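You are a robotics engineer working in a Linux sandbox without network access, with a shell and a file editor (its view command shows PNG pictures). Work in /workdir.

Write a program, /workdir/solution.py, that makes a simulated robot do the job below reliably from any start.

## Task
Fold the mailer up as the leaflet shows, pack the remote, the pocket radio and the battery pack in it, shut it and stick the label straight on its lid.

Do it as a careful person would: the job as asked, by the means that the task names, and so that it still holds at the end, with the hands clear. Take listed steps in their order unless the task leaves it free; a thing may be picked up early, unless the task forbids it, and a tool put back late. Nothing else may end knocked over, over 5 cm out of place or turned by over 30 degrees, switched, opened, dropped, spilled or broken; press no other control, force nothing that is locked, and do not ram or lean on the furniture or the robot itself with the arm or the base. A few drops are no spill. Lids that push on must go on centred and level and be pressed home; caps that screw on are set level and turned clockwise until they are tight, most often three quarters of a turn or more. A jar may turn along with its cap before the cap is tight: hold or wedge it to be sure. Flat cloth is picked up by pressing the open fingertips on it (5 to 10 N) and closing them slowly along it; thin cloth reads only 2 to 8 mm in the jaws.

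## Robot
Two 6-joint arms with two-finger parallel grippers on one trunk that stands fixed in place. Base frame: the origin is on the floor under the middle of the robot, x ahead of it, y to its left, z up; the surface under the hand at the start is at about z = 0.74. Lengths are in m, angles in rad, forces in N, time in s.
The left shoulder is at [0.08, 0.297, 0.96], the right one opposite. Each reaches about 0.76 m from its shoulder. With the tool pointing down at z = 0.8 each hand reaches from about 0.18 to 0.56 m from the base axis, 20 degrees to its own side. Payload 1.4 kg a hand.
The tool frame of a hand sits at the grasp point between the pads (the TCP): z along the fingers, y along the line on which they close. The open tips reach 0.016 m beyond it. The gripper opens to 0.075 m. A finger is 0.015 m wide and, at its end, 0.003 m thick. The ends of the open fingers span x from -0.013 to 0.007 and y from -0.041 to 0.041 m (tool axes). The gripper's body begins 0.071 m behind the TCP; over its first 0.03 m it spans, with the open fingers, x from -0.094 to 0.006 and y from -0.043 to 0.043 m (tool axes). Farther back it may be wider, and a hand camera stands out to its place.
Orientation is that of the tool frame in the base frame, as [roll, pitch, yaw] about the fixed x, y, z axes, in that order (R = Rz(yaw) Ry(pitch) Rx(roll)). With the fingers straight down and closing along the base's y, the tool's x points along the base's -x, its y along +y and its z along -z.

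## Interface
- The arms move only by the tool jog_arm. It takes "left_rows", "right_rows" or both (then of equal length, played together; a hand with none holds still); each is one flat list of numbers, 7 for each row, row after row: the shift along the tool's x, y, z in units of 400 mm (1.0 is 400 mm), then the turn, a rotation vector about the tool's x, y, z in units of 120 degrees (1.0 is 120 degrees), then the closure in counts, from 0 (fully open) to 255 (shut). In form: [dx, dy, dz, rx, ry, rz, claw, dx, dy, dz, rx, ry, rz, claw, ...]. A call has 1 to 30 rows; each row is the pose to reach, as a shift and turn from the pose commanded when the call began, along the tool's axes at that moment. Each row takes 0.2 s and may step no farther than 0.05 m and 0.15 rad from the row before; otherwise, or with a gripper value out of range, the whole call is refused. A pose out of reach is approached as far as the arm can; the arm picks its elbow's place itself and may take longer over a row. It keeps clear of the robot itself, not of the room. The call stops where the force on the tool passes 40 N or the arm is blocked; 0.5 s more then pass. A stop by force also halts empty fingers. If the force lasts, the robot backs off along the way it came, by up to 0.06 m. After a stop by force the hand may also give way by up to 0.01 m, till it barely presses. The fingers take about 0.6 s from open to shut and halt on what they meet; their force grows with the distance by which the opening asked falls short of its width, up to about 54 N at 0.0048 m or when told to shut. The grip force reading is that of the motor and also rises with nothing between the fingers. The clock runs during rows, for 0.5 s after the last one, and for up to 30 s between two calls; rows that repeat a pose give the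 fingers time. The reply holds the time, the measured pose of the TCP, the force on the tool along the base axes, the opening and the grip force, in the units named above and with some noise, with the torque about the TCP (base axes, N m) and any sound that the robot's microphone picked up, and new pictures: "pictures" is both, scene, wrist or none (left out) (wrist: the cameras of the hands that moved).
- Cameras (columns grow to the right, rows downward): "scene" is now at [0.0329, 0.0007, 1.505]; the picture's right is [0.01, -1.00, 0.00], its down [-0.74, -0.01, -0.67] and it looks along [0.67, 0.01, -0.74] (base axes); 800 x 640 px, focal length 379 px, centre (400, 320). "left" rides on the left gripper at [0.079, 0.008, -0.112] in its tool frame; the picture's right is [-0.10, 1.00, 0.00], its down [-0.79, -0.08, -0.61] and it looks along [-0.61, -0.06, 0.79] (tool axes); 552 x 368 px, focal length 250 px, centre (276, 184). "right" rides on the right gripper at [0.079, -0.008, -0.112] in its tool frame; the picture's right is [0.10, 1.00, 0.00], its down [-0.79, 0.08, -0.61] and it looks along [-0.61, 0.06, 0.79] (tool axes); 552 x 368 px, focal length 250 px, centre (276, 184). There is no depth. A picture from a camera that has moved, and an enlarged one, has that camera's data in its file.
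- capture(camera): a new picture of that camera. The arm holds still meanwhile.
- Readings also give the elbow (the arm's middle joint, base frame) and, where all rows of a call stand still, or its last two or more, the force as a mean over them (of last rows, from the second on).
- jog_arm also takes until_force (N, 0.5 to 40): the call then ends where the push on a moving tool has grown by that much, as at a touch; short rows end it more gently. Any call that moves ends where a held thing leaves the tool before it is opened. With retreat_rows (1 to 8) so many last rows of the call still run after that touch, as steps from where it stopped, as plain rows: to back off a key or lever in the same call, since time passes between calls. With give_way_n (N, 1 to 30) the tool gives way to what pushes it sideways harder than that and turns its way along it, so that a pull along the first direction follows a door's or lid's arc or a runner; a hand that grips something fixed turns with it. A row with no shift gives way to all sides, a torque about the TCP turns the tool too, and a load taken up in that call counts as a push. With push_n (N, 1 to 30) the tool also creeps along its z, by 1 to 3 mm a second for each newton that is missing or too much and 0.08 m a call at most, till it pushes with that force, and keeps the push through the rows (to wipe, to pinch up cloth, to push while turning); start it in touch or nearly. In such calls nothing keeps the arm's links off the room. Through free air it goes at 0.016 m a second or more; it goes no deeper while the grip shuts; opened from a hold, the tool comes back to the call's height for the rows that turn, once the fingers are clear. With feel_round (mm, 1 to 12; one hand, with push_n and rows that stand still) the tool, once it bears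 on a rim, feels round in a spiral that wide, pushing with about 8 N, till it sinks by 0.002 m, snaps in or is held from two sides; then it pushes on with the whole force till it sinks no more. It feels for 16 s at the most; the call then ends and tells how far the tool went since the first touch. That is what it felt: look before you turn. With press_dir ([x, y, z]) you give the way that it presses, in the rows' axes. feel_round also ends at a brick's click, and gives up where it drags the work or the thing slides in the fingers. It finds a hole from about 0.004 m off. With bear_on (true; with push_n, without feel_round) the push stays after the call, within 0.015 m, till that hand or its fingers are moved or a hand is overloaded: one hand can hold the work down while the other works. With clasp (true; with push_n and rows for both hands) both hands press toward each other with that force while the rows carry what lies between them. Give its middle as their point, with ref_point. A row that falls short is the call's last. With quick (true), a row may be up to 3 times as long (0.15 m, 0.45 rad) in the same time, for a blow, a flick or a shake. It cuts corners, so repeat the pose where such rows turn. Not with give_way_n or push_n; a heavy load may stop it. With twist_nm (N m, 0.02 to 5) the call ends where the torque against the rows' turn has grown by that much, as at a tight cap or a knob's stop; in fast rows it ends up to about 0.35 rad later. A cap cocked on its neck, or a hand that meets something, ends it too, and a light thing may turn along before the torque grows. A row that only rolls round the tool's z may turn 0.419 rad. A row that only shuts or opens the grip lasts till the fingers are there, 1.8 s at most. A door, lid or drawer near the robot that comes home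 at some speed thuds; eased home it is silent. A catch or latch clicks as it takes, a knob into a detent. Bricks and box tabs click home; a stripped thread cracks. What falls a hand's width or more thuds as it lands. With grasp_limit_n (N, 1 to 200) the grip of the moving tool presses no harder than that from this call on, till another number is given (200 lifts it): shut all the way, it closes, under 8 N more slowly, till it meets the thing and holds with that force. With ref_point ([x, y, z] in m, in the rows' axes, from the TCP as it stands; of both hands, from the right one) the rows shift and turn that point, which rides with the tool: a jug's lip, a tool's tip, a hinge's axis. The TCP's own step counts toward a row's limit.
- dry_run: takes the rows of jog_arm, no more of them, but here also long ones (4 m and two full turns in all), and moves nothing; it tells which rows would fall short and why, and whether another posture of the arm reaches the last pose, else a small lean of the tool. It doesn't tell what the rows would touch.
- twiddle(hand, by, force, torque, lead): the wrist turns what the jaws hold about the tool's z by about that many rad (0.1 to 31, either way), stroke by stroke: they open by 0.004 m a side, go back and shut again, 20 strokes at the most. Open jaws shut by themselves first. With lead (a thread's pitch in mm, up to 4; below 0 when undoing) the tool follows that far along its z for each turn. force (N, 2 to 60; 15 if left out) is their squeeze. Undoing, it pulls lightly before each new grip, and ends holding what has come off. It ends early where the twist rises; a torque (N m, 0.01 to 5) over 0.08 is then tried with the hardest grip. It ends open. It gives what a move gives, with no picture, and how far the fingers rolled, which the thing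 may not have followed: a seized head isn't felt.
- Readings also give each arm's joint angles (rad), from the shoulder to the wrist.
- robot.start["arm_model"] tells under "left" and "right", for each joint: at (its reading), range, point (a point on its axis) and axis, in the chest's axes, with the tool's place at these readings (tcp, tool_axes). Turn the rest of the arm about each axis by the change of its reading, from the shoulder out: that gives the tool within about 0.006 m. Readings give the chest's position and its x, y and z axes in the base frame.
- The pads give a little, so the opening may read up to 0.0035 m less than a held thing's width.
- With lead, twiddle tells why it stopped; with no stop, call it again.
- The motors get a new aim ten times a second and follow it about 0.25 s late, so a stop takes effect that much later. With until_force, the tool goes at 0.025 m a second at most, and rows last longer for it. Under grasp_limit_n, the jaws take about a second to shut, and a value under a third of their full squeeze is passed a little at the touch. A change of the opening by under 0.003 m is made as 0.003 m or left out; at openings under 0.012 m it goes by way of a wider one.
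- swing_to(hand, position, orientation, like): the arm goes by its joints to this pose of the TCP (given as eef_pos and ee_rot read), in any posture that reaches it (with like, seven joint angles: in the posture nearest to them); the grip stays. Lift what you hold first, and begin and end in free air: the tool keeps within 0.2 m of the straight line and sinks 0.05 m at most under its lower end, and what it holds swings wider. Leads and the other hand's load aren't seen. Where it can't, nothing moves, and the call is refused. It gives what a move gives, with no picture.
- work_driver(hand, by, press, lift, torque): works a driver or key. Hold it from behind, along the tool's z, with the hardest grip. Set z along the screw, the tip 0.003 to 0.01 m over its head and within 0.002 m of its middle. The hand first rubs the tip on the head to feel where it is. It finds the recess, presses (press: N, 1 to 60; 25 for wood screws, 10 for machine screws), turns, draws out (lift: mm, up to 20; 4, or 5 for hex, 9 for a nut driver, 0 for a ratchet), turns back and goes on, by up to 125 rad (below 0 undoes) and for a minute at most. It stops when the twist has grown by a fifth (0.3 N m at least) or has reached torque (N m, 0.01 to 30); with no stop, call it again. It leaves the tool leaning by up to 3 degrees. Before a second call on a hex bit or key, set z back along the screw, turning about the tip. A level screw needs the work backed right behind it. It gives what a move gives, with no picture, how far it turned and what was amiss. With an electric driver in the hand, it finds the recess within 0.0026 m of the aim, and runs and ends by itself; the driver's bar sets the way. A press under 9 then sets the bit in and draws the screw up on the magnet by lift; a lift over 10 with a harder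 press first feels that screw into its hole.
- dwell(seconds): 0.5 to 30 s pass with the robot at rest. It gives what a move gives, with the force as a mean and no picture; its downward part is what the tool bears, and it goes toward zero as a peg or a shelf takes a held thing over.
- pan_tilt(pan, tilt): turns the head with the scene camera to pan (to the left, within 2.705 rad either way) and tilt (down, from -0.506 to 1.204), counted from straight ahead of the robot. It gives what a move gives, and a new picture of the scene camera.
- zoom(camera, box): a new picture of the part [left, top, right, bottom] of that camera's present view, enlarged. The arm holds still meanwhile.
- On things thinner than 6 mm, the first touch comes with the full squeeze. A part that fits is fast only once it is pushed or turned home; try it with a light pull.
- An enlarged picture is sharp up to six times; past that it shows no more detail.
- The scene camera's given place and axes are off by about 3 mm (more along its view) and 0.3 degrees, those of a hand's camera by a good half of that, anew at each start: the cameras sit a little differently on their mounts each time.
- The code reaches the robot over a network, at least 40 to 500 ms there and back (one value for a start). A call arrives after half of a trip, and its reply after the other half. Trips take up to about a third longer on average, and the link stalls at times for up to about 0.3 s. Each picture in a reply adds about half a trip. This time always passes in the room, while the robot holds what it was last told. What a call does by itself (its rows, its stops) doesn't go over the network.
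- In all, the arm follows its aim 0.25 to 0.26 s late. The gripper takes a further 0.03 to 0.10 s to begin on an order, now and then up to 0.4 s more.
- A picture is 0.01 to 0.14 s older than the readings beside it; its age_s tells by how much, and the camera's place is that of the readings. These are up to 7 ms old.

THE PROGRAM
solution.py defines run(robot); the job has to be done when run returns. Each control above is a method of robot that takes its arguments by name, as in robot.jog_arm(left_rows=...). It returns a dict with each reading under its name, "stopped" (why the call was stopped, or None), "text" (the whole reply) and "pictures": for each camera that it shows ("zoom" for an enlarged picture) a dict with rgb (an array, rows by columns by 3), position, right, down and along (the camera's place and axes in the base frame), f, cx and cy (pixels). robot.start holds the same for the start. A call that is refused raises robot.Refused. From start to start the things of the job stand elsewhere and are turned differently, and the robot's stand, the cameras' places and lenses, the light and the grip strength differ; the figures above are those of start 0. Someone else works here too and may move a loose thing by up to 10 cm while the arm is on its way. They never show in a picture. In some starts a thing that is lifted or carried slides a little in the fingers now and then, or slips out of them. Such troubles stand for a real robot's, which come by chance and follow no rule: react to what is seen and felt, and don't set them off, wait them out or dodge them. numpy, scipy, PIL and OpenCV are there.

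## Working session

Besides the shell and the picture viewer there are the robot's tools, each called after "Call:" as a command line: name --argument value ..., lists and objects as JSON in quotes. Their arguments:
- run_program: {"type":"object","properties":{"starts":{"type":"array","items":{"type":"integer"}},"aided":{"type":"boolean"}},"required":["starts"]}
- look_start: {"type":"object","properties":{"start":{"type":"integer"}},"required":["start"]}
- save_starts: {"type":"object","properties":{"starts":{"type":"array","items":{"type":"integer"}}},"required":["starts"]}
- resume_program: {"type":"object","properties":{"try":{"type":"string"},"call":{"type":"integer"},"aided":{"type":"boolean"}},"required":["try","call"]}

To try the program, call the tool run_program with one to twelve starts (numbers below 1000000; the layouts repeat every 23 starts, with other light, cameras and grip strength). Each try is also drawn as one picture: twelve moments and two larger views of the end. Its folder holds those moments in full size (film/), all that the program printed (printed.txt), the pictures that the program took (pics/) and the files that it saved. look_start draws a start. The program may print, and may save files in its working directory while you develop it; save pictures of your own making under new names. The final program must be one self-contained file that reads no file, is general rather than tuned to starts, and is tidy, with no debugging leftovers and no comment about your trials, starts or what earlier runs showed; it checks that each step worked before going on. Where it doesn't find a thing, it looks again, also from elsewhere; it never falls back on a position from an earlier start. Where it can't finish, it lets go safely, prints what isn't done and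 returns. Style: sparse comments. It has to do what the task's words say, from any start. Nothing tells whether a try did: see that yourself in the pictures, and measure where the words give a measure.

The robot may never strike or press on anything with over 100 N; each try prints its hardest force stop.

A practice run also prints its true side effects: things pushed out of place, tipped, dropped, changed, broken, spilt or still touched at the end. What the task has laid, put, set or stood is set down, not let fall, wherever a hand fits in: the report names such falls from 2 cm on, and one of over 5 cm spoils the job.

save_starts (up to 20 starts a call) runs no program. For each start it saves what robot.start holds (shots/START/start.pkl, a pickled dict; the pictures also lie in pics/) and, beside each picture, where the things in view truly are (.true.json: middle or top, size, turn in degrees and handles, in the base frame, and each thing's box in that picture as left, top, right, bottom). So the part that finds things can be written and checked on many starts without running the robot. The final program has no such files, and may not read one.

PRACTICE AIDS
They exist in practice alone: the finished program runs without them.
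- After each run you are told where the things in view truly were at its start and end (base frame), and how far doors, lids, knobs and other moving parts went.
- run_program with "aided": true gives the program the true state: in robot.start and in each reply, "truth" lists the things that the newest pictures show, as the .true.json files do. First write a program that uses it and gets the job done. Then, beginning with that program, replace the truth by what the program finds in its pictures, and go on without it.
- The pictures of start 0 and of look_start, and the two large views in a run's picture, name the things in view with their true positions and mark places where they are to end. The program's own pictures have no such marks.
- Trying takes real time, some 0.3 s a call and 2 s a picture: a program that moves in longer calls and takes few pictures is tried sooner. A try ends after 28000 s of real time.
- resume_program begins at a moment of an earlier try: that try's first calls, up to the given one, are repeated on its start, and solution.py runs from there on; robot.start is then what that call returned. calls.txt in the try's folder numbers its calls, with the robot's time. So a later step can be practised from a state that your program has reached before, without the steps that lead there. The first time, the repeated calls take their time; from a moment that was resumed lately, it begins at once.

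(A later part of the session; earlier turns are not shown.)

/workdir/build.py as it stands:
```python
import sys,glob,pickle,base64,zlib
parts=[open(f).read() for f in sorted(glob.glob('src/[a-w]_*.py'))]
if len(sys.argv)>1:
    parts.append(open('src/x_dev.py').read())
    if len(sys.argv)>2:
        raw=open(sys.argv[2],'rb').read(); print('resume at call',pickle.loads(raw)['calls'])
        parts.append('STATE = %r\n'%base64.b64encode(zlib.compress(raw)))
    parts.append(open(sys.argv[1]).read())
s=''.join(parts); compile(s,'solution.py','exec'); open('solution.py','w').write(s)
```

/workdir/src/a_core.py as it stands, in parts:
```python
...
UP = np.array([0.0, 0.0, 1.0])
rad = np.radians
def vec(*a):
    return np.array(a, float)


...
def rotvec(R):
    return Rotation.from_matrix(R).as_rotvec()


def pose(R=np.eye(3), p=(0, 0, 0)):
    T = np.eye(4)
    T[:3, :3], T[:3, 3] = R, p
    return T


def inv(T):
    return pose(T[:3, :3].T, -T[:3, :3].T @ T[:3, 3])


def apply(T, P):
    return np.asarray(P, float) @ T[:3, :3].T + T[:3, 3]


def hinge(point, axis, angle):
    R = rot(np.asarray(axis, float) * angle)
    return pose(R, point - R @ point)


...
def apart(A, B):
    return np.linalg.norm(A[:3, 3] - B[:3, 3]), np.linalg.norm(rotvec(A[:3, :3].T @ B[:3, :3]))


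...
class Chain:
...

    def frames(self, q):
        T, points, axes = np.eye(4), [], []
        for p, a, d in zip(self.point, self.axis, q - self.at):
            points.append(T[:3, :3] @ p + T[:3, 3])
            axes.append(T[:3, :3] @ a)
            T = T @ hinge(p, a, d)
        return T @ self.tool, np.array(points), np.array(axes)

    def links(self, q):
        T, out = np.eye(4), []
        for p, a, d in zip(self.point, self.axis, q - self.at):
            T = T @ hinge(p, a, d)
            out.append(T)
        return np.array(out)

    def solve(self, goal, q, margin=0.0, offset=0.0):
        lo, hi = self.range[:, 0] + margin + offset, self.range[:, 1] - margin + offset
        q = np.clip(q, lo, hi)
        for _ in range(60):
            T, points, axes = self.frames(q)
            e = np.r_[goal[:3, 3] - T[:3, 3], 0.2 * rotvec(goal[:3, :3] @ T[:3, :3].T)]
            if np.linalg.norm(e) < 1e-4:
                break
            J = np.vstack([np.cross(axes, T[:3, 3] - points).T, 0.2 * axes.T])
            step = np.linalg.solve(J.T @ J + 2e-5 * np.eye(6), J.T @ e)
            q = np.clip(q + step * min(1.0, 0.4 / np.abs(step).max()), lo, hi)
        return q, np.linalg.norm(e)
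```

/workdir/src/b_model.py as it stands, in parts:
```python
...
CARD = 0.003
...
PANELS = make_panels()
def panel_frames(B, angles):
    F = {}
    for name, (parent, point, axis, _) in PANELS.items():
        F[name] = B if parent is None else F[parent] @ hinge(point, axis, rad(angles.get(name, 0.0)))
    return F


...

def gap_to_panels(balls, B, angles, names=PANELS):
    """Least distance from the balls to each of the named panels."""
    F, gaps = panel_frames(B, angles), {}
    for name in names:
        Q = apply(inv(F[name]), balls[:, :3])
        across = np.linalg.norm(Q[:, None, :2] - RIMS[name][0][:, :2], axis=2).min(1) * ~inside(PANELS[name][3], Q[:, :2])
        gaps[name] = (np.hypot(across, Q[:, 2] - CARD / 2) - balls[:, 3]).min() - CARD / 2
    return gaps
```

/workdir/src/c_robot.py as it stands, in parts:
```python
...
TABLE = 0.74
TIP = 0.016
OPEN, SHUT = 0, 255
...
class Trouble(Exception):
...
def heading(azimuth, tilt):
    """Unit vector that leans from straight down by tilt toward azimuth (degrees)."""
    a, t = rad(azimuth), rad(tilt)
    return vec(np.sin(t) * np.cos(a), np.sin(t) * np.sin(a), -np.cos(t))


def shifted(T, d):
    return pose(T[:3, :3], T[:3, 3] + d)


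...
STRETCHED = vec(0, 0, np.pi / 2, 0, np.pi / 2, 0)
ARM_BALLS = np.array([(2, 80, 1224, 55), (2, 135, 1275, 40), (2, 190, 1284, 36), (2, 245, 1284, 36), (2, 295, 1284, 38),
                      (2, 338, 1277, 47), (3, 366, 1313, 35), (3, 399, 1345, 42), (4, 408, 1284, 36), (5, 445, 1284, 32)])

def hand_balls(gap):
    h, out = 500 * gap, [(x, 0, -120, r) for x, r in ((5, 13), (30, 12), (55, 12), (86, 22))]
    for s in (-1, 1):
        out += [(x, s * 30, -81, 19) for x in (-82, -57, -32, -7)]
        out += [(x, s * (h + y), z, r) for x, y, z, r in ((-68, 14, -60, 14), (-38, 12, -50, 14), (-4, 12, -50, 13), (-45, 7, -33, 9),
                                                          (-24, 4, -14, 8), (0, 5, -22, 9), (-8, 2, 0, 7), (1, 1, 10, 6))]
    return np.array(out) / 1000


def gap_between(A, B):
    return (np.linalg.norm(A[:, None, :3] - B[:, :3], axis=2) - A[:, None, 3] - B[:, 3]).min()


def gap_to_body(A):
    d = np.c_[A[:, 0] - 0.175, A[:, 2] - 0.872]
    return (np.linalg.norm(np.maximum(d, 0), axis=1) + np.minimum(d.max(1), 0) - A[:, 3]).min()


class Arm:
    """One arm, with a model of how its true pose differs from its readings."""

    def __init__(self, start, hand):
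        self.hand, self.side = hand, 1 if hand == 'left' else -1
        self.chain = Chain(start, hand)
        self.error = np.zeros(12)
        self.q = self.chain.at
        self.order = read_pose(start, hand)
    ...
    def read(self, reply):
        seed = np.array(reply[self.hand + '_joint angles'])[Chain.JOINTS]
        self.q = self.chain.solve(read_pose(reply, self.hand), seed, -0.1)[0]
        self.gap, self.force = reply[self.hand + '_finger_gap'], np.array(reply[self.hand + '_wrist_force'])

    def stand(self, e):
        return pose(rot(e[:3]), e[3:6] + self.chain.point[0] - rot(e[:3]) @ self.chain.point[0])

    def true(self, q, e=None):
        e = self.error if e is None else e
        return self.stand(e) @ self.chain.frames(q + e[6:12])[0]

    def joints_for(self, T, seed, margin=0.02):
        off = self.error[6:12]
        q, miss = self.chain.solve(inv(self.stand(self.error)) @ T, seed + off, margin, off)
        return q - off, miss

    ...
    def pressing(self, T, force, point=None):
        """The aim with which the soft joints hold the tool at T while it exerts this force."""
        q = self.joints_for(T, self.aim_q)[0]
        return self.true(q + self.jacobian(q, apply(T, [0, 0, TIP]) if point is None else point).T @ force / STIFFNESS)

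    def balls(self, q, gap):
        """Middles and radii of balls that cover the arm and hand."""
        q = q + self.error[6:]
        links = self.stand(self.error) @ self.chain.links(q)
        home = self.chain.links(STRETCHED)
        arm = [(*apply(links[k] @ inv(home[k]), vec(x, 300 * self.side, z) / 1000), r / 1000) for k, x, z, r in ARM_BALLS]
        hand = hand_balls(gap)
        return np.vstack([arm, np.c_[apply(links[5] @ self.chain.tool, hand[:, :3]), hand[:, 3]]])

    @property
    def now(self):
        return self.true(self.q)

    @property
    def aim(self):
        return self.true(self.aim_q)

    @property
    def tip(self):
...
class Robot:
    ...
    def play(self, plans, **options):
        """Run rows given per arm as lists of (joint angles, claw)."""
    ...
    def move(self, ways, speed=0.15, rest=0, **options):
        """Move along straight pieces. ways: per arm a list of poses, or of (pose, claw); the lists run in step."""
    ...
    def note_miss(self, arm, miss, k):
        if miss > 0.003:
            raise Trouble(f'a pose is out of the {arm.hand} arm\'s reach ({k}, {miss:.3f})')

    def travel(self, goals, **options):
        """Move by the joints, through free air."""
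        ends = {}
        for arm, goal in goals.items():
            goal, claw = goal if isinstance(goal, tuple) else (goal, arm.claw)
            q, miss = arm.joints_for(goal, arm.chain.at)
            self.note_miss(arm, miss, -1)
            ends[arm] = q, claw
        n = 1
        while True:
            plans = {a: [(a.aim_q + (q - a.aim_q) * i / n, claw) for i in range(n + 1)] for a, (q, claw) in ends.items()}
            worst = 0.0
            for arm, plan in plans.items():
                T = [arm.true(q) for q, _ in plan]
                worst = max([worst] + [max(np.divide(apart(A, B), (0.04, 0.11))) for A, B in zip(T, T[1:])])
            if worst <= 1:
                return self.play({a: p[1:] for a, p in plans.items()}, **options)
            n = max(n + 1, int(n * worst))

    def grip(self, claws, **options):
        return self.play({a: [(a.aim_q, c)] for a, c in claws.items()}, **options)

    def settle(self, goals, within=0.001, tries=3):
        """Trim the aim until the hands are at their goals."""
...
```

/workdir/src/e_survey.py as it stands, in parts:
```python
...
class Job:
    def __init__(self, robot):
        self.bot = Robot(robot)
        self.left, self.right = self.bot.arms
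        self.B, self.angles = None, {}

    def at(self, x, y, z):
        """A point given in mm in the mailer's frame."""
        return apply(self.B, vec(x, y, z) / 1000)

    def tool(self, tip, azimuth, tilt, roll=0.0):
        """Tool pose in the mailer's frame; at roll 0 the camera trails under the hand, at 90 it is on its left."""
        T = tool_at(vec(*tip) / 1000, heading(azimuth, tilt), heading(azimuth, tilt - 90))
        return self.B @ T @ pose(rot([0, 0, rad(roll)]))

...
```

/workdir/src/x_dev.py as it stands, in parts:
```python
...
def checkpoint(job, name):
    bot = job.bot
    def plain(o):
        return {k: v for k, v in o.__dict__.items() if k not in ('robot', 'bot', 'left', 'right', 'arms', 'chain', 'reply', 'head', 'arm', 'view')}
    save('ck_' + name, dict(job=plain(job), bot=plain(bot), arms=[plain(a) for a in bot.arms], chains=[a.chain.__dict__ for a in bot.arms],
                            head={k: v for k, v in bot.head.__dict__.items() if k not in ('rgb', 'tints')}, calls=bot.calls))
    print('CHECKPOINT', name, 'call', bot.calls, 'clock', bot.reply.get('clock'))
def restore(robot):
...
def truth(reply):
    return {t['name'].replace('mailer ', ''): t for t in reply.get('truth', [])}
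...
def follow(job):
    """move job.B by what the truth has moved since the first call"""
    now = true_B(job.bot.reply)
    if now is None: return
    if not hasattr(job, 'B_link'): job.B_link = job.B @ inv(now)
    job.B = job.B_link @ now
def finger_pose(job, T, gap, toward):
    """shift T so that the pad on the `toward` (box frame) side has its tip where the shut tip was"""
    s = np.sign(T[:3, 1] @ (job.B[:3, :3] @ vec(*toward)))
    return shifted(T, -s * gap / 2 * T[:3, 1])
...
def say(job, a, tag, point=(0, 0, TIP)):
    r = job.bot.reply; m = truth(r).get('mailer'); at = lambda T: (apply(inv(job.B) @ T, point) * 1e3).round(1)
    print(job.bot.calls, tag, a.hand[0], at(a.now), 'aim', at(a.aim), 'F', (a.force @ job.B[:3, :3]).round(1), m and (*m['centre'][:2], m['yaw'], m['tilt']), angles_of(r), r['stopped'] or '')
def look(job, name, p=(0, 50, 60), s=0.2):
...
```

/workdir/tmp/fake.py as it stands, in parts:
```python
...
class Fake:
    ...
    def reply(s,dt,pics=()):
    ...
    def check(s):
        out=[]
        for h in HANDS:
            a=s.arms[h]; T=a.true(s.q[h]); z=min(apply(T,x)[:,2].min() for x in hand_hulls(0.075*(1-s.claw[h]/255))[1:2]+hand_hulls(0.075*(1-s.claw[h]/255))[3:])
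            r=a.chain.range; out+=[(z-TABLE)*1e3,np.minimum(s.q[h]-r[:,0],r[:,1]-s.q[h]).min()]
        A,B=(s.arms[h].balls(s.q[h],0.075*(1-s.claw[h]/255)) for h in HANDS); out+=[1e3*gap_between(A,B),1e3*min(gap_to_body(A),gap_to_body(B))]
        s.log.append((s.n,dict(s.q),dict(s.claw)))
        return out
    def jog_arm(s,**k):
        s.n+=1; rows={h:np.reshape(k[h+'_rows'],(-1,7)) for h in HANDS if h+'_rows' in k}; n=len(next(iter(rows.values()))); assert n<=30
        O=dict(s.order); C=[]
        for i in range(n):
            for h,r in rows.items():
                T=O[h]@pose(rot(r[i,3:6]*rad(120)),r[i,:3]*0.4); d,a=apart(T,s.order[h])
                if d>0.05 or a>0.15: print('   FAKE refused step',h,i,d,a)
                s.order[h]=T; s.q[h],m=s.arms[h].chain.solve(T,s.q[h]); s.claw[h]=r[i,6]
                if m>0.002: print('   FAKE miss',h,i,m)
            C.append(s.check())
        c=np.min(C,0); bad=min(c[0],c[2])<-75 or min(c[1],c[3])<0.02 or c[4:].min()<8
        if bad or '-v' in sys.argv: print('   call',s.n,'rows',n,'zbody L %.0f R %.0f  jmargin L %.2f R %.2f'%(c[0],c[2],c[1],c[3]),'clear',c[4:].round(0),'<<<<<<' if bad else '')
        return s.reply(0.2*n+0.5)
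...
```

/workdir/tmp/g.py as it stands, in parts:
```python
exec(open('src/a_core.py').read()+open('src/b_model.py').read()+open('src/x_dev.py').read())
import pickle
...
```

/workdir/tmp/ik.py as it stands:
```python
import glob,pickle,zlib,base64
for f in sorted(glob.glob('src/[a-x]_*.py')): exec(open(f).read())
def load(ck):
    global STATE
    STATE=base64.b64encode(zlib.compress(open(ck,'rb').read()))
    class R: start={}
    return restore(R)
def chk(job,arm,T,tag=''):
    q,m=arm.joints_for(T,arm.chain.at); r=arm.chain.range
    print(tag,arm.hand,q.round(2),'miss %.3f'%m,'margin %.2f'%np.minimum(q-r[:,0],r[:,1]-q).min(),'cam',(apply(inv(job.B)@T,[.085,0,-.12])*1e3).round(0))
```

Call:
resume_program --try "006_start5" --call 21 --aided true

```text
start 5: the program ran to its end; ended at 90 s after 15 calls; force stops 0; side effects: none; picture: runs/019_start5/film.png
truly, at the start (base frame, m): mailer middle [0.365, -0.052, 0.741], turned -82.0 degrees; remote middle [0.586, 0.256, 0.748], turned 99.0 degrees; mailer inside top [0.369, -0.051, 0.743], turned -82.0 degrees; pocket radio middle [0.322, 0.414, 0.749], turned 83.0 degrees; battery pack middle [0.488, 0.218, 0.748], turned -44.0 degrees; label middle [0.594, -0.294, 0.815], turned -107.0 degrees; mailer front wall middle [0.27, -0.065, 0.741], turned to 0.0 degrees (shut 90.0, open 0.0); mailer right front ear middle [0.289, -0.192, 0.741], turned to -0.0 degrees (shut 90.0, open 0.0); mailer right outer wall middle [0.384, -0.186, 0.741], turned to 0.0 degrees (shut 90.0, open 0.0); mailer back wall middle [0.461, -0.038, 0.741], turned to -0.0 degrees (shut 90.0, open 0.0); mailer right wall top middle [0.389, -0.222, 0.741], turned to 0.0 degrees (shut 90.0, open 0.0);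 mailer left front ear middle [0.253, 0.062, 0.741], turned to -0.0 degrees (shut 90.0, open 0.0); mailer left outer wall middle [0.346, 0.083, 0.741], turned to 0.0 degrees (shut 90.0, open 0.0); mailer right back ear middle [0.477, -0.166, 0.741], turned to 0.0 degrees (shut 90.0, open 0.0); mailer right inner wall middle [0.394, -0.257, 0.741], turned to 0.0 degrees (shut 90.0, open 0.0); mailer left wall top middle [0.341, 0.119, 0.741], turned to 0.0 degrees (shut 90.0, open 0.0)
truly, at the end (base frame, m): mailer middle [0.356, -0.051, 0.742], turned -82.0 degrees; remote middle [0.586, 0.256, 0.748], turned 99.0 degrees; mailer inside top [0.36, -0.051, 0.743], turned -82.0 degrees; pocket radio middle [0.322, 0.414, 0.749], turned 83.0 degrees; battery pack middle [0.488, 0.218, 0.748], turned -44.0 degrees; label middle [0.594, -0.294, 0.815], turned -107.0 degrees; mailer front wall middle [0.261, -0.065, 0.744], turned to 3.6 degrees (shut 90.0, open 0.0); mailer right front ear middle [0.28, -0.192, 0.743], turned to 0.0 degrees (shut 90.0, open 0.0); mailer right outer wall middle [0.375, -0.186, 0.742], turned to 0.1 degrees (shut 90.0, open 0.0); mailer right wall top middle [0.38, -0.222, 0.742], turned to -0.0 degrees (shut 90.0, open 0.0); mailer right inner wall middle [0.385, -0.257, 0.742], turned to -0.0 degrees (shut 90.0, open 0.0); mailer left front ear middle [0.244, 0.063, 0.743], turned to -0.0 degrees (shut 90.0, open 0.0); mailer back wall middle [0.452, -0.038, 0.741], turned to -0.0 degrees (shut 90.0, open 0.0); mailer right back ear middle [0.468, -0.166, 0.742], turned to 0.0 degrees (shut 90.0, open 0.0); mailer left outer wall middle [0.337, 0.083, 0.742], turned to 0.1 degrees (shut 90.0, open 0.0); mailer left wall top middle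 [0.332, 0.119, 0.742], turned to -0.0 degrees (shut 90.0, open 0.0)
truly, parts that move: mailer front wall turns from 90 (shut) to 0 (open) degrees: 0 at the start, 0 to 22.2 on the way, 3.6 at the end; mailer right front ear turns from 90 (shut) to 0 (open) degrees: -0 at the start, -0 to -0 on the way, 0 at the end; mailer right outer wall turns from 90 (shut) to 0 (open) degrees: 0 at the start, 0 to 0.4 on the way, 0.1 at the end; mailer back wall turns from 90 (shut) to 0 (open) degrees: -0 at the start, -0.3 to -0 on the way, -0 at the end; mailer right wall top turns from 90 (shut) to 0 (open) degrees: 0 at the start, 0 to 0 on the way, -0 at the end; mailer left front ear turns from 90 (shut) to 0 (open) degrees: -0 at the start, -0 to -0 on the way, -0 at the end; mailer left outer wall turns from 90 (shut) to 0 (open) degrees: 0 at the start, 0 to 0.1 on the way, 0.1 at the end; mailer right back ear turns from 90 (shut) to 0 (open) degrees: 0 at the start, 0 to 0 on the way, 0 at the end
25 touch r [  52.7 -137.9    0.4] aim [  48.6 -121.7   -0.6] F [-0.7 -4.   3.8] (0.365, -0.052, -82.0, 0) {} 
26 press r [  51.  -141.    -1.5] aim [  54.1 -171.6  -28.5] F [ 0.4 -4.  29. ] (0.366, -0.051, -82.0, 0) {} 
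27 squeeze 0.0659 19.8 r [  50.7 -132.7   -1.2] aim [  54.1 -167.2  -29.1] F [-0.6 -3.4 29.4] (0.365, -0.051, -82.0, 0) {'f_wall': 0.3, 'ro_wall': 0.4} 
28 th 8 0.0629 r [  50.3 -134.2    8.5] aim [  52.9 -173.7  -20.7] F [-1.1  2.3 28.4] (0.365, -0.051, -82.0, 0) {'f_wall': 8.5, 'ro_wall': 0.4} 
29 th 16 0.0618 r [  50.4 -129.6   16. ] aim [  48.7 -154.6  -18.2] F [-0.8 -1.1 26.5] (0.365, -0.051, -82.0, 0) {'f_wall': 15.0, 'ro_wall': 0.4} 
30 th 24 0.0618 r [  49.7 -126.3   24. ] aim [  45.4 -135.3  -18.6] F [ 2.1 -1.3 25.6] (0.365, -0.051, -82.0, 0) {'f_wall': 22.2, 'ro_wall': 0.4} 
31 th 32 0.0348 r [  49.  -104.1   17.4] aim [  42.2 -103.8  -27.8] F [ 2.3  1.4 22.5] (0.361, -0.051, -82.0, 0) {'f_wall': 3.6, 'ro_wall': 0.2, 'b_wall': -0.2} 
32 th 44 0.0059 r [ 49.  -80.3   5.8] aim [ 38.3 -65.3 -46.3] F [ 0.9 -2.4 20.2] (0.357, -0.051, -82.0, 0) {'f_wall': 3.6, 'b_wall': -0.3} 
33 LOOK 0 pinched {'f_wall': 3.6, 'b_wall': -0.3}
36 off r [ 51.  -88.6  68.6] aim [ 50.  -88.8  70. ] F [-3.4  3.3 -0.9] (0.356, -0.051, -82.0, 0) {'f_wall': 3.6} 
CHECKPOINT pinched call 36 clock 90.4
```

```bash
cd /workdir && cat > tmp/lib1.py <<'EOF'
def setup(robot):
    global job,bot,L,R,W
    job=restore(robot)
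    bot,L,R=job.bot,job.left,job.right
    W=lambda *f: job.B[:3,:3]@vec(*f)
    follow(job)
def ang(n,d=99): return truth(bot.reply).get(n,{}).get('now',d)
def hold(arm,H,f=20,claw=SHUT,lift=0.05,go=True):
    if go: bot.travel({arm:(shifted(H,lift*UP),claw)})
    else: bot.move({arm:[(shifted(H,lift*UP),claw)]})
    bot.move({arm:[shifted(H,0.007*UP),arm.pressing(H,W(0,0,-2)),arm.pressing(H,W(0,0,-f))]},speed=0.1); say(job,arm,'hold')
    arm.held=H
def let_go(arm,lift=0.05):
    bot.move({arm:[arm.held,shifted(arm.held,lift*UP)]})
def pinch_lift(arm,edge,az,length,roll,squeeze=16,press=22,lean=0,steps=(8,16,24),go=True):
    d=heading(az,90); edge=vec(*edge,0); b=edge+75*d+3*UP
    def g(a,tilt,gap=75):
        m=a+gap/2*(d*np.cos(rad(tilt))+UP*np.sin(rad(tilt)))+UP*6*abs(np.sin(rad(lean)))
        T=job.tool(m,az,tilt,roll)
        return hinge(job.at(*m),W(*(d*np.cos(rad(tilt))+UP*np.sin(rad(tilt)))),rad(lean))@T
    s=np.sign(g(edge,0)[:3,1]@W(*(-d))); pt=lambda:(0,s*arm.gap/2,TIP)
    P=lambda p: job.at(*p)
    (bot.travel if go else bot.move)({arm:(g(edge-7*d+50*UP,8),OPEN)}); bot.move({arm:g(edge-7*d+9*UP,8)}); bot.settle({arm:g(edge-7*d+9*UP,8)},0.002,1)
    bot.move({arm:[arm.pressing(g(edge-7*d,8),W(0,0,-2),P(edge)),arm.pressing(g(edge+3*d,8),W(0,0,-2)+W(*d),P(edge))]},speed=0.04); say(job,arm,'touch',pt())
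    edge=edge+3*d; b=b+3*d
    bot.move({arm:[arm.pressing(g(edge,2.3),W(0,0,-3)),arm.pressing(g(edge,2.3),W(0,0,-press))]},speed=0.08); say(job,arm,'press',pt())
    bot.grip({arm:SHUT},grasp_limit_n=squeeze); say(job,arm,f'squeeze {arm.gap} {bot.reply[arm.hand+"_gripper_force"]}',pt())
    for th in steps:
        a=edge+length*(d-d*np.cos(rad(th))+UP*np.sin(rad(th))); v=b-a
        T=g(a,np.degrees(np.arctan2(v[2],v@d)),np.linalg.norm(v))
        bot.move({arm:arm.pressing(T,W(0,0,-press),P(b))},speed=0.1); say(job,arm,f'th {th} {arm.gap}',pt())
    bot.move({arm:(T,SHUT)}); bot.grip({arm:OPEN},grasp_limit_n=200)
    bot.move({arm:[shifted(T,W(*(-0.012*d+0.015*UP))),g(edge+70*UP,0)]}); say(job,arm,'off'); follow(job)
EOF
cat > tmp/e18b.py <<'EOF'
def run(robot):
    setup(robot)
    pinch_lift(L,(-148,203),0,55.7,-90,lean=20,steps=(8,16,24,32,40))
    look(job,'wing',(-100,200,0),0.1)
    checkpoint(job,'wing')
    if ang('left lid wing')<3: return
    hold(R,job.tool((0,25,5),140,35,-50),25)
    def p(x,a,r=141,tilt=50,out=0):
        return job.tool((x,64+r*np.cos(rad(a))+out*np.sin(rad(a)),r*np.sin(rad(a))-out*np.cos(rad(a))),8,tilt,-90)
    bot.move({L:(p(-175,15),SHUT)}); bot.move({L:p(-158,2)}); bot.settle({L:p(-158,2)},0.002,1); say(job,L,'ready')
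    for x in (-135,-110):
        bot.move({L:p(x,1.5)},speed=0.08); say(job,L,'under')
    for a in (15,35,60):
        bot.move({L:p(-100,a,out=8)},speed=0.1); say(job,L,f'arc {a}')
    look(job,'60',(0,100,60),.2)
    if ang('back wall')<10: return
    bot.move({L:[p(-80,a,out=8) for a in (75,90,105)]},speed=0.1); say(job,L,f'arc 105')
    look(job,'105',(0,50,60),.2)
    checkpoint(job,'b105')
EOF
cat tmp/lib1.py tmp/e18b.py > tmp/e18.py; python3 build.py tmp/e18.py runs/006_start5/ck_ready.pkl && python3 tmp/fake.py -v| grep "call\|FAKE" | cut -c1-150
```

```text
resume at call 21
   call 22 rows 19 zbody L 76 R 269  jmargin L 0.13 R 0.16 clear [449. 106.] 
   call 23 rows 2 zbody L 32 R 269  jmargin L 0.78 R 0.16 clear [450. 107.] 
   call 24 rows 1 zbody L 38 R 269  jmargin L 0.82 R 0.16 clear [453. 107.] 
   call 25 rows 6 zbody L 16 R 269  jmargin L 0.83 R 0.16 clear [450. 107.] 
   call 26 rows 9 zbody L -64 R 269  jmargin L 0.66 R 0.16 clear [450. 107.] 
   call 27 rows 1 zbody L -61 R 269  jmargin L 0.66 R 0.16 clear [460. 107.] 
   call 28 rows 2 zbody L -58 R 269  jmargin L 0.48 R 0.16 clear [460. 107.] 
   call 29 rows 1 zbody L -55 R 269  jmargin L 0.29 R 0.16 clear [470.  99.] 
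   call 30 rows 1 zbody L -48 R 269  jmargin L 0.26 R 0.16 clear [457. 103.] 
   call 31 rows 1 zbody L -44 R 269  jmargin L 0.24 R 0.16 clear [446. 106.] 
   call 32 rows 1 zbody L -43 R 269  jmargin L 0.27 R 0.16 clear [435. 107.] 
Traceback (most recent call last):
  File "/workdir/tmp/fake.py", line 52, in <module>
    try: G['run'](f)
         ~~~~~~~~^^^
  File "<string>", line 872, in run
  File "<string>", line 868, in pinch_lift
  File "<string>", line 457, in move
  File "<string>", line 463, in note_miss
Trouble: a pose is out of the left arm's reach (0, 0.018)
```

```bash
cd /workdir && sed -i 's/lean=20,steps=(8,16,24,32,40)/lean=25,steps=(8,16,24,32)/' tmp/e18b.py; cat tmp/lib1.py tmp/e18b.py > tmp/e18.py; python3 build.py tmp/e18.py runs/006_start5/ck_ready.pkl && python3 tmp/fake.py -v| grep "call\|FAKE" | cut -c1-150 | tail -22
```

```text
resume at call 21
   call 22 rows 19 zbody L 75 R 269  jmargin L 0.14 R 0.16 clear [441. 105.] 
   call 23 rows 2 zbody L 31 R 269  jmargin L 0.95 R 0.16 clear [442. 107.] 
   call 24 rows 1 zbody L 37 R 269  jmargin L 0.98 R 0.16 clear [444. 107.] 
   call 25 rows 6 zbody L 14 R 269  jmargin L 1.00 R 0.16 clear [441. 107.] 
   call 26 rows 9 zbody L -67 R 269  jmargin L 0.82 R 0.16 clear [439. 107.] 
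   call 27 rows 1 zbody L -63 R 269  jmargin L 0.82 R 0.16 clear [448. 107.] 
   call 28 rows 2 zbody L -60 R 269  jmargin L 0.66 R 0.16 clear [446. 107.] 
   call 29 rows 1 zbody L -57 R 269  jmargin L 0.51 R 0.16 clear [447. 107.] 
   call 30 rows 1 zbody L -56 R 269  jmargin L 0.22 R 0.16 clear [462.  81.] 
   call 31 rows 2 zbody L -51 R 269  jmargin L 0.27 R 0.16 clear [446.  92.] 
Traceback (most recent call last):
  File "/workdir/tmp/fake.py", line 52, in <module>
    try: G['run'](f)
         ~~~~~~~~^^^
  File "<string>", line 872, in run
  File "<string>", line 868, in pinch_lift
  File "<string>", line 457, in move
  File "<string>", line 463, in note_miss
Trouble: a pose is out of the left arm's reach (0, 0.012)
```

```bash
cd /workdir && cat > tmp/k.py <<'EOF'
exec(open('tmp/ik.py').read())
job=load('runs/006_start5/ck_ready.pkl'); L,R=job.left,job.right
W=lambda *f: job.B[:3,:3]@vec(*f)
print(L.chain.range)
for lean in (15,25,35):
  for tilt in (8,0,-10,-20,-28):
    m=vec(-110,203,10); d=heading(0,90)
    T=job.tool(m,0,tilt,-90); T=hinge(job.at(*m),W(*(d*np.cos(rad(tilt))+UP*np.sin(rad(tilt)))),rad(lean))@T
    chk(job,L,T,f'{lean} {tilt} {(T[:3,2]@job.B[:3,:3]).round(2)}')
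EOF
python3 tmp/k.py
```

```text
[[-2.5831  3.0194]
 [-1.5359  2.0595]
 [ 0.0349  3.0543]
 [-1.5359  1.5359]
 [ 0.0349  3.1067]
 [-2.0595  2.0595]]
15 8 [ 0.13  0.26 -0.96] left [0.37 1.2  0.82 0.9  1.58 0.49] miss 0.000 margin 0.64 cam [-125.   86.  118.]
15 0 [ 0.    0.26 -0.97] left [0.41 1.37 0.47 1.15 1.7  0.5 ] miss 0.000 margin 0.39 cam [-110.   86.  119.]
15 -10 [-0.17  0.26 -0.95] left [0.46 1.32 0.58 1.17 1.86 0.52] miss 0.019 margin 0.37 cam [-91.  86. 118.]
15 -20 [-0.33  0.26 -0.91] left [0.5  1.32 0.61 1.22 2.   0.54] miss 0.039 margin 0.32 cam [-73.  86. 113.]
15 -28 [-0.45  0.26 -0.85] left [0.54 1.42 0.45 1.33 2.11 0.59] miss 0.050 margin 0.21 cam [-59.  86. 107.]
25 8 [ 0.13  0.42 -0.9 ] left [0.4  1.02 1.21 0.54 1.68 0.51] miss 0.000 margin 1.00 cam [-122.   68.   96.]
25 0 [-0.    0.42 -0.91] left [0.44 1.1  1.04 0.7  1.8  0.51] miss 0.000 margin 0.83 cam [-110.   68.   97.]
25 -10 [-0.16  0.42 -0.89] left [0.49 1.25 0.74 0.95 1.95 0.51] miss 0.000 margin 0.59 cam [-95.  68.  96.]
25 -20 [-0.31  0.42 -0.85] left [0.54 1.6  0.05 1.4  2.1  0.52] miss 0.012 margin 0.02 cam [-80.  68.  92.]
25 -28 [-0.43  0.42 -0.8 ] left [0.57 1.62 0.05 1.47 2.21 0.54] miss 0.032 margin 0.02 cam [-69.  68.  87.]
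35 8 [ 0.11  0.57 -0.81] left [0.44 0.92 1.48 0.23 1.79 0.52] miss 0.000 margin 1.14 cam [-119.   55.   72.]
35 0 [ 0.    0.57 -0.82] left [0.48 0.97 1.35 0.37 1.91 0.5 ] miss 0.000 margin 1.09 cam [-110.   55.   73.]
35 -10 [-0.14  0.57 -0.81] left [0.53 1.07 1.15 0.57 2.05 0.47] miss 0.000 margin 0.97 cam [-99.  55.  72.]
35 -20 [-0.28  0.57 -0.77] left [0.57 1.2  0.9  0.79 2.19 0.46] miss 0.000 margin 0.75 cam [-89.  55.  69.]
35 -28 [-0.38  0.57 -0.72] left [0.6  1.38 0.57 1.04 2.3  0.46] miss 0.000 margin 0.50 cam [-81.  55.  65.]
```

```bash
cd /workdir && cat > tmp/e18b.py <<'EOF'
def run(robot):
    setup(robot)
    def f(a,r,tilt=16,x=40):
        T=job.tool((x,-64-r*np.cos(rad(a)),r*np.sin(rad(a))),90,tilt,-90)
        return finger_pose(job,T,0.075,(0,-1,0))
    T=f(0,70); pt=(0,np.sign(T[:3,1]@W(0,-1,0))*0.0375,TIP)
    hold(L,job.tool((-20,-20,5),-10,40,0),25)
    bot.move({R:[shifted(f(0,73),0.04*UP),shifted(f(0,73),0.008*UP)]}); bot.settle({R:shifted(f(0,73),0.008*UP)},0.002,1)
    tip=job.at(40,-130,0)
    bot.move({R:[R.pressing(f(0,73),W(0,0,-2),tip),R.pressing(f(0,65),W(0,2,-2),tip),R.pressing(f(0,65),W(0,10,-2),tip)]},speed=0.06); say(job,R,'push',pt)
    for a,n,m in ((10,10,5),(20,10,10),(30,6,10),(45,3,8),(60,2,7)):
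        u=vec(0,np.cos(rad(a)),-np.sin(rad(a))); v=vec(0,np.sin(rad(a)),np.cos(rad(a)))
        bot.move({R:R.pressing(f(a,65-a/8),W(*(n*u+m*v)),tip)},speed=0.1); say(job,R,f'front {a}',pt)
    bot.move({R:[f(45,60),f(25,72),f(45,85),f(70,85,0)]}); say(job,R,'off',pt); let_go(L,0.08); follow(job)
    checkpoint(job,'front1')
    if ang('front wall')<10: return
    hold(R,job.tool((30,-110,5),90,0,-90),8,go=False)
    look(job,'seesaw',(0,50,50))
    def p(x,a,r=141,tilt=50,out=0):
        return job.tool((x,64+r*np.cos(rad(a))+out*np.sin(rad(a)),r*np.sin(rad(a))-out*np.cos(rad(a))),8,tilt,-90)
    bot.move({L:[(job.tool((-200,50,100),0,45,-45),SHUT),p(-200,25),p(-185,4),p(-120,4)]}); say(job,L,'under')
    let_go(R,0.06); say(job,R,'released'); follow(job)
    hold(R,job.tool((0,25,5),140,35,-50),25,go=False)
    for a in (15,35,60):
        bot.move({L:p(-100,a,out=8)},speed=0.1); say(job,L,f'arc {a}')
    look(job,'60',(0,100,60),.2)
    if ang('back wall')<10: return
    bot.move({L:[p(-80,a,out=8) for a in (75,90,105)]},speed=0.1); say(job,L,f'arc 105')
    look(job,'105',(0,50,60),.2)
    checkpoint(job,'b105')
EOF
cat tmp/lib1.py tmp/e18b.py > tmp/e18.py; python3 build.py tmp/e18.py runs/019_start5/ck_pinched.pkl && python3 tmp/fake.py -v| grep "call\|FAKE" | cut -c1-150 | tail -32
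```

```text
resume at call 36
   call 37 rows 22 zbody L 71 R 100  jmargin L 0.16 R 0.82 clear [-24.  40.] <<<<<<
   call 38 rows 10 zbody L -49 R 100  jmargin L 1.00 R 0.82 clear [-34.  40.] <<<<<<
   call 39 rows 5 zbody L -49 R 33  jmargin L 1.00 R 0.67 clear [32. -5.] <<<<<<
   call 40 rows 1 zbody L -49 R 36  jmargin L 1.00 R 0.69 clear [30. -2.] <<<<<<
   call 41 rows 8 zbody L -49 R 23  jmargin L 1.00 R 0.66 clear [ 5. -8.] <<<<<<
   call 42 rows 2 zbody L -49 R 53  jmargin L 1.00 R 0.74 clear [ 6. 49.] <<<<<<
   call 43 rows 2 zbody L -49 R 75  jmargin L 1.00 R 0.78 clear [14. 62.] 
   call 44 rows 1 zbody L -49 R 88  jmargin L 1.00 R 0.81 clear [22. 65.] 
   call 45 rows 1 zbody L -49 R 92  jmargin L 1.00 R 0.84 clear [24. 65.] 
   call 46 rows 1 zbody L -49 R 93  jmargin L 1.00 R 0.89 clear [23. 69.] 
   call 47 rows 9 zbody L -49 R 59  jmargin L 1.00 R 0.72 clear [14.  3.] <<<<<<
   call 48 rows 7 zbody L -25 R 110  jmargin L 1.00 R 0.74 clear [-44.  64.] <<<<<<
CHECKPOINT front1 call 48 clock 23.7
   call 49 rows 3 zbody L 108 R 86  jmargin L 1.00 R 0.79 clear [-29.  23.] <<<<<<
   call 50 rows 5 zbody L 108 R 23  jmargin L 1.00 R 0.87 clear [-34.  12.] <<<<<<
   call 52 rows 23 zbody L 22 R 23  jmargin L 0.69 R 0.87 clear [-14.  12.] <<<<<<
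   call 53 rows 4 zbody L 22 R 38  jmargin L 0.75 R 0.84 clear [184.  20.] 
   call 54 rows 6 zbody L 22 R 71  jmargin L 0.75 R 0.76 clear [183.  42.] 
   call 55 rows 11 zbody L 22 R -42  jmargin L 0.75 R 0.65 clear [172.  41.] 
   call 56 rows 2 zbody L 37 R -42  jmargin L 0.76 R 0.65 clear [206.  41.] 
   call 57 rows 3 zbody L 59 R -42  jmargin L 0.77 R 0.65 clear [199.  41.] 
   call 58 rows 4 zbody L 100 R -42  jmargin L 0.78 R 0.65 clear [183.  41.] 
   call 60 rows 7 zbody L 138 R -42  jmargin L 0.80 R 0.65 clear [96. 41.] 
CHECKPOINT b105 call 61 clock 46.2
```

```bash
cd /workdir && cp -r src tmp/src_v1 && python3 - <<'EOF'
import re
s=open('src/a_core.py').read()
i=s.index("    def frames(self, q):")
s=s[:i]+'''    def links(self, q):
        """How far each link has moved from where it was at the start; q may be a stack of postures."""
        twist = np.zeros((6, 4, 4))
        twist[:, :3, :3] = np.cross(np.eye(3), self.axis[:, None])
        twist[:, :3, 3] = np.cross(self.point, self.axis)
        d = (q - self.at)[..., None, None]
        T = np.eye(4) + np.sin(d) * twist + (1 - np.cos(d)) * (twist @ twist)
        for k in range(1, 6):
            T[..., k, :, :] = T[..., k - 1, :, :] @ T[..., k, :, :]
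        return T

    def frames(self, q):
        T = self.links(q)
        points = (T[..., :3, :3] @ self.point[..., None])[..., 0] + T[..., :3, 3]
        return T[..., 5, :, :] @ self.tool, points, (T[..., :3, :3] @ self.axis[..., None])[..., 0]

    def solve(self, goal, q, margin=0.0, offset=0.0):
        lo, hi = self.range[:, 0] + margin + offset, self.range[:, 1] - margin + offset
        shape, goal = goal.shape[:-2], goal.reshape(-1, 4, 4)
        q = np.clip(np.broadcast_to(q, shape + (6,)), lo, hi).reshape(-1, 6)
        miss, open_ = np.zeros(len(q)), np.arange(len(q))
        for _ in range(30):
            T, points, axes = self.frames(q[open_])
            e = np.c_[goal[open_, :3, 3] - T[:, :3, 3], 0.2 * rotvec(goal[open_, :3, :3] @ T[:, :3, :3].transpose(0, 2, 1))]
            miss[open_] = np.linalg.norm(e, axis=1)
            J = np.concatenate([np.cross(axes, T[:, None, :3, 3] - points), 0.2 * axes], 2)
            step = np.linalg.solve(J @ J.transpose(0, 2, 1) + 2e-5 * np.eye(6), J @ e[..., None])[..., 0]
            q[open_] = np.clip(q[open_] + step * 0.4 / np.maximum(np.abs(step).max(1, keepdims=True), 0.4), lo, hi)
            open_ = open_[miss[open_] > 1e-4]
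            if not len(open_):
                break
        return q.reshape(shape + (6,)), miss.reshape(shape)
'''
open('src/a_core.py','w').write(s)

s=open('src/c_robot.py').read()
i=s.index("def hand_balls(gap):"); j=s.index("class Arm:")
s=s[:i]+'''FINGER_BALLS = [(x, y, z, r, room) for xs, y, z, r, room in (
    ((-3, 3.5), 1.5, 12, 3.5, -99), ((-13, 3), 2.5, 2, 4, -99), ((-26, -12, 2.5), 4, -12, 5, -3), ((-39, -20, 0), 7, -28, 7.5, 0),
    ((-55, -30, -4), 12, -47, 11, 4), ((-76, -42, -6), 15, -66, 13, 8)) for x in xs]
BODY_BALLS = ([(x, y, -83, 16, 8) for x in (-80, -55, -31, -7) for y in (-31, 31)] + [(-44, 0, -120, 30, 8)]
              + [(x, 0, -120, r, 8) for x, r in ((5, 13), (30, 12), (55, 12), (86, 22))])
# The clearance that each ball should have while the fingertips work.
ROOM = np.array([12] * len(ARM_BALLS) + [b[4] for b in BODY_BALLS + 2 * FINGER_BALLS]) / 1000


def hand_balls(gap):
    fingers = [(x, s * (500 * gap + y), z, r) for s in (-1, 1) for x, y, z, r, _ in FINGER_BALLS]
    return np.array([b[:4] for b in BODY_BALLS] + fingers) / 1000


def gap_to_balls(A, B):
    """For each ball of A, the gap to the nearest ball of B."""
    B = B.reshape(-1, 4)
    d = (A[..., :3] ** 2).sum(-1)[..., None] + (B[:, :3] ** 2).sum(1) - 2 * A[..., :3] @ B[:, :3].T
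    return (np.sqrt(np.maximum(d, 0)) - B[:, 3]).min(-1) - A[..., 3]


def gap_to_blocks(A, blocks):
    """For each ball, the gap to the nearest block; a block is (pose, half sizes)."""
    gap = np.full(A.shape[:-1], np.inf)
    for T, half in blocks:
        d = abs((A[..., :3] - T[:3, 3]) @ T[:3, :3]) - half
        gap = np.minimum(gap, np.sqrt((np.maximum(d, 0) ** 2).sum(-1)) + np.minimum(d.max(-1), 0))
    return gap - A[..., 3]


# The table, the robot's own stand, and the limits of the room ahead and to the right.
FIXED = [(pose(p=middle), vec(1, 1, 1)) for middle in ((0.5, 0, TABLE - 1), (0.175 - 1, 0, 0.872 - 1), (1.76, 0, 1), (0.5, -1.62, 1))]


'''+s[j:]
i=s.index("    def balls(self, q, gap):"); j=s.index("    @property\n    def now")
s=s[:i]+'''    def balls(self, q, gap):
        """Middles and radii of balls that cover the arm and hand."""
        home, hand = self.chain.links(STRETCHED), hand_balls(gap)
        P = np.vstack([[apply(inv(home[k]), vec(x, 300 * self.side, z) / 1000) for k, x, z, _ in ARM_BALLS], apply(self.chain.tool, hand[:, :3])])
        T = (self.stand(self.error) @ self.chain.links(q + self.error[6:]))[..., np.r_[ARM_BALLS[:, 0], [5] * len(hand)], :3, :]
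        out = np.empty(T.shape[:-2] + (4,))
        out[..., :3], out[..., 3] = np.einsum('...ij,...j', T, np.c_[P, np.ones(len(P))]), np.r_[ARM_BALLS[:, 3] / 1000, hand[:, 3]]
        return out

    def slack(self, q):
        """How far the nearest joint is from its limit; a nearly straight elbow counts as a limit."""
        return np.minimum(q - self.chain.range[:, 0] - [0, 0, 0.35, 0, 0, 0], self.chain.range[:, 1] - q).min(-1)

'''+s[j:]
i=s.index("    def travel(self, goals"); j=s.index("    def grip(self")
s=s[:i]+'''    def glide(self, routes, **options):
        """Move by the joints. routes: per arm a list of postures and the claw to take on the way."""
        plans = {}
        for arm, (route, claw) in routes.items():
            plan, start = [], arm.claw
            for a, b in zip([arm.aim_q] + list(route), route):
                n = 1
                while True:
                    Q = np.linspace(a, b, n + 1)
                    T = arm.true(Q)
                    worst = max(max(np.divide(apart(A, B), (0.04, 0.12))) for A, B in zip(T, T[1:]))
                    if worst <= 1:
                        break
                    n = max(n + 1, int(n * worst))
                plan += list(Q[1:])
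            plans[arm] = [(q, start + (claw - start) * (i + 1) / len(plan)) for i, q in enumerate(plan)]
        return self.play(plans, **options)

    def travel(self, goals, **options):
        """Move by the joints, through free air."""
        routes = {}
        for arm, goal in goals.items():
            goal, claw = goal if isinstance(goal, tuple) else (goal, arm.claw)
            q, miss = arm.joints_for(goal, arm.chain.at)
            self.note_miss(arm, miss, -1)
            routes[arm] = [q], claw
        return self.glide(routes, **options)

'''+s[j:]
open('src/c_robot.py','w').write(s)

s=open('src/b_model.py').read()
i=s.index("def gap_to_panels")
s=s[:i]+'''def panel_blocks(B, angles):
    """Thin blocks that cover the panels."""
    blocks = []
    for name, T in panel_frames(B, angles).items():
        outline = PANELS[name][3]
        for part in (outline[abs(outline[:, 1] - y) < 0.046] for y in (0.14, 0.202)) if name.startswith('wing') else [outline]:
            if name.startswith('wing'):
                part = np.vstack([part[part[:, 1] < 0.156] if part[:, 1].min() < 0.14 else part, [np.sign(part[0, 0]) * 0.0923, 0.16]])
            blocks.append((T @ pose(p=(*(part.max(0) + part.min(0)) / 2, CARD / 2)), vec(*np.ptp(part, axis=0) / 2, CARD / 2)))
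    return blocks
'''
open('src/b_model.py','w').write(s)
EOF
python3 - <<'EOF'
s=open('/workdir/src/b_model.py').read()
i=s.index("def panel_blocks")
s=s[:i]+'''def panel_blocks(B, angles):
    """Thin blocks that cover the panels; a wing takes two."""
    blocks = []
    for name, T in panel_frames(B, angles).items():
        outline = PANELS[name][3]
        wing = name.startswith('wing')
        for part in (outline[abs(outline[:, 0]) < 0.12], outline[outline[:, 1] > 0.16]) if wing else [outline]:
            blocks.append((T @ pose(p=(*(part.max(0) + part.min(0)) / 2, CARD / 2)), vec(*np.ptp(part, axis=0) / 2, CARD / 2)))
    return blocks
'''
open('/workdir/src/b_model.py','w').write(s)
EOF
cat > /workdir/src/f_plan.py <<'EOF'


# ---------------------------------------------------------------- finding room for the hands
def other(job, arm):
    return job.right if arm is job.left else job.left


def blocks(job, angles=None):
    return FIXED + list(job.things.values()) + panel_blocks(job.B, {**job.angles, **(angles or {})})


def choose(job, arm, stroke, ranges, states=None, gap=0.0, avoid=None, name=''):
    """The arguments of `stroke`, out of all in `ranges`, whose poses are in reach and have most room.

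    The first value of each range is the one liked best. `states` gives the panels' angles at each pose."""
    index = np.array(list(np.ndindex(*map(len, ranges))))
    options = [[r[i] for r, i in zip(ranges, row)] for row in index]
    q, miss = arm.joints_for(np.array([stroke(*o) for o in options]), arm.chain.at)
    slack = arm.slack(q).min(1)
    ok = np.flatnonzero((miss.max(1) < 0.001) & (slack > 0.03))
    if not len(ok):
        raise Trouble(f'the {arm.hand} arm cannot reach {name}')
    balls = arm.balls(q[ok], gap)
    room = np.min([(gap_to_blocks(balls[:, k], blocks(job, state)) - ROOM).min(1)
                   for k, state in enumerate(states or [None] * q.shape[1])], 0)
    if avoid is not None:
        room = np.minimum(room, [gap_to_balls(b, avoid).min() - 0.012 for b in balls])
    score = np.minimum(room, 0) * 3 + np.minimum(room, 0.012) + 0.02 * np.minimum(slack[ok], 0.3) - 0.0007 * index[ok].sum(1)
    best = score.argmax()
    print('  choose', name, arm.hand, options[ok[best]], 'room %.0f slack %.2f' % (room[best] * 1e3, slack[ok[best]]))
    return options[ok[best]], balls[best]


def go(job, arm, T, claw=None, **options):
    """Take a hand to a pose by a way that is clear of everything."""
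    goal, miss = arm.joints_for(T, arm.chain.at)
    job.bot.note_miss(arm, miss, -1)
    claw = arm.claw if claw is None else claw
    near, beside = blocks(job), other(job, arm)
    beside = beside.balls(beside.q, beside.gap)
    gaps = [0.075 * (1 - c / SHUT) for c in (arm.claw, claw)]

    def clearance(Q, gap):
        balls = arm.balls(Q, gap)
        return np.minimum(gap_to_blocks(balls, near), gap_to_balls(balls, beside))
    ends = np.array([arm.aim_q, goal])
    at_ends = [clearance(q, g) for q, g in zip(ends, gaps)]
    tips = arm.true(ends)[:, :3, 3]

    def judge(vias):
        route = np.concatenate([np.broadcast_to(ends[0], (len(vias), 1, 6)), vias, np.broadcast_to(goal, (len(vias), 1, 6))], 1)
        Q = np.concatenate([np.linspace(route[:, k], route[:, k + 1], n, axis=1)[:, 1:] for k, n in enumerate((6, 15, 6))], 1)
        P = arm.true(Q)[..., :3, 3]
        lack = 0
        for part, gap in ((slice(0, 5), gaps[0]), (slice(5, 12), gaps[0]), (slice(5, None), gaps[1])):
            wanted = np.minimum(0.022, np.minimum(*[c - 0.002 + 0.15 * np.linalg.norm(P[:, part] - p, axis=2)[..., None] for c, p in zip(at_ends, tips)]))
            lack = np.maximum(lack, (wanted - clearance(Q[:, part], gap)).max((1, 2)))
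        return lack, abs(np.diff(route, axis=1)).max(2).sum(1)
    raised = [arm.joints_for(np.array([shifted(arm.true(q), h * UP) for q in ends]), ends, 0.1)[0] for h in (0.03, 0.06, 0.1, 0.16)]
    vias = np.array([np.linspace(*ends, 6)[[1, 4]]] + raised + [[a[0], b[1]] for a in raised for b in raised])
    dice = np.random.default_rng(0)
    for spread in (0.3, 0.2, 0.3, 0.12, 0.2, 0.08, 0.05, 0):
        lack, length = judge(vias)
        order = np.argsort(lack + 0.002 * length)
        if lack[order[0]] < 0.002 or not spread:
            break
        best = vias[order[:4]]
        vias = np.concatenate([best, np.repeat(best, 20, 0) + dice.normal(0, spread, (80, 2, 6)) * [0.6, 0.6, 0.8, 1, 1, 1]])
        vias = np.clip(vias, arm.chain.range[:, 0] + 0.05, arm.chain.range[:, 1] - 0.05)
    if lack[order[0]] > 0.003:
        print('  go', arm.hand, 'lack %.0f' % (lack[order[0]] * 1e3), 'ends', [round(c.min() * 1e3) for c in at_ends])
    if lack[order[0]] > 0.02:
        raise Trouble(f'the {arm.hand} hand found no clear way')
    a, b = vias[order[0]]
    if claw != arm.claw:
        job.bot.glide({arm: ([a], arm.claw)})
        return job.bot.glide({arm: ([(a + b) / 2, b, goal], claw)}, **options)
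    return job.bot.glide({arm: ([a, b, goal], claw)}, **options)
EOF
cd /workdir && python3 - <<'EOF'
s=open('src/c_robot.py').read()
i=s.index("    def glide(self"); j=s.index("    def travel(self")
s=s[:i]+'''    def glide(self, routes, **options):
        """Move by the joints. routes: per arm a list of (posture, claw)."""
        plans = {}
        for arm, route in routes.items():
            plan = [(arm.aim_q, arm.claw)]
            for goal, claw in route:
                n = max(1, int(abs(claw - plan[-1][1]) / 80))
                while True:
                    Q = np.linspace(plan[-1][0], goal, n + 1)
                    T = arm.true(Q)
                    worst = max(max(np.divide(apart(A, B), (0.04, 0.12))) for A, B in zip(T, T[1:]))
                    if worst <= 1:
                        break
                    n = max(n + 1, int(n * worst))
                plan += list(zip(Q, np.linspace(plan[-1][1], claw, n + 1)))[1:]
            plans[arm] = plan[1:]
        return self.play(plans, **options)

'''+s[j:]
s=s.replace("routes[arm] = [q], claw","routes[arm] = [(q, claw)]")
open('src/c_robot.py','w').write(s)
s=open('src/f_plan.py').read()
i=s.index("    if claw != arm.claw:\n        job.bot.glide")
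s=s[:i]+"    return job.bot.glide({arm: [(a, arm.claw), ((a + b) / 2, claw), (b, claw), (goal, claw)]}, **options)\n"
open('src/f_plan.py','w').write(s)
s=open('src/e_survey.py').read()
s=s.replace("self.B, self.angles = None, {}","self.B, self.angles, self.things = None, {}, {}")
open('src/e_survey.py','w').write(s)
s=open('tmp/fake.py').read()
s=s.replace("out+=[1e3*gap_between(A,B),1e3*min(gap_to_body(A),gap_to_body(B))]","out+=[1e3*gap_to_balls(A,B).min(),1e3*min(gap_to_blocks(A,FIXED[1:]).min(),gap_to_blocks(B,FIXED[1:]).min())]").replace("c[4:].min()<8","c[4:].min()<2")
open('tmp/fake.py','w').write(s)
EOF
python3 - <<'EOF'
import pickle
for t in pickle.load(open('/workdir/runs/019_start5/log.pkl','rb'))[0]['truth'][:6]: print(t)
import json,glob
for t in json.load(open(glob.glob('/workdir/shots/5/pics/*scene*.true.json')[0])): print(t) if 'mailer' not in str(t) else None
EOF
```

```text
{'name': 'mailer', 'centre': [0.365, -0.052, 0.741], 'size': [0.206, 0.128, 0.003], 'yaw': -82.0, 'tilt': 0, 'foot_top_z': [0.74, 0.743]}
{'name': 'remote', 'centre': [0.586, 0.256, 0.748], 'size': [0.135, 0.04, 0.016], 'yaw': 99.0, 'tilt': 0, 'foot_top_z': [0.74, 0.755]}
{'name': 'mailer inside', 'top': [0.369, -0.051, 0.743], 'size': [0.162, 0.101], 'yaw': -82.0}
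{'name': 'pocket radio', 'centre': [0.322, 0.414, 0.749], 'size': [0.092, 0.054, 0.018], 'yaw': 83.0, 'tilt': 0, 'foot_top_z': [0.74, 0.758]}
{'name': 'battery pack', 'centre': [0.488, 0.218, 0.748], 'size': [0.048, 0.046, 0.016], 'yaw': -44.0, 'tilt': 0, 'foot_top_z': [0.74, 0.756]}
{'name': 'label', 'centre': [0.594, -0.294, 0.815], 'size': [0.076, 0.114, 0.0], 'yaw': -107.0, 'tilt': 0, 'foot_top_z': [0.814, 0.816]}
time_s
things
```

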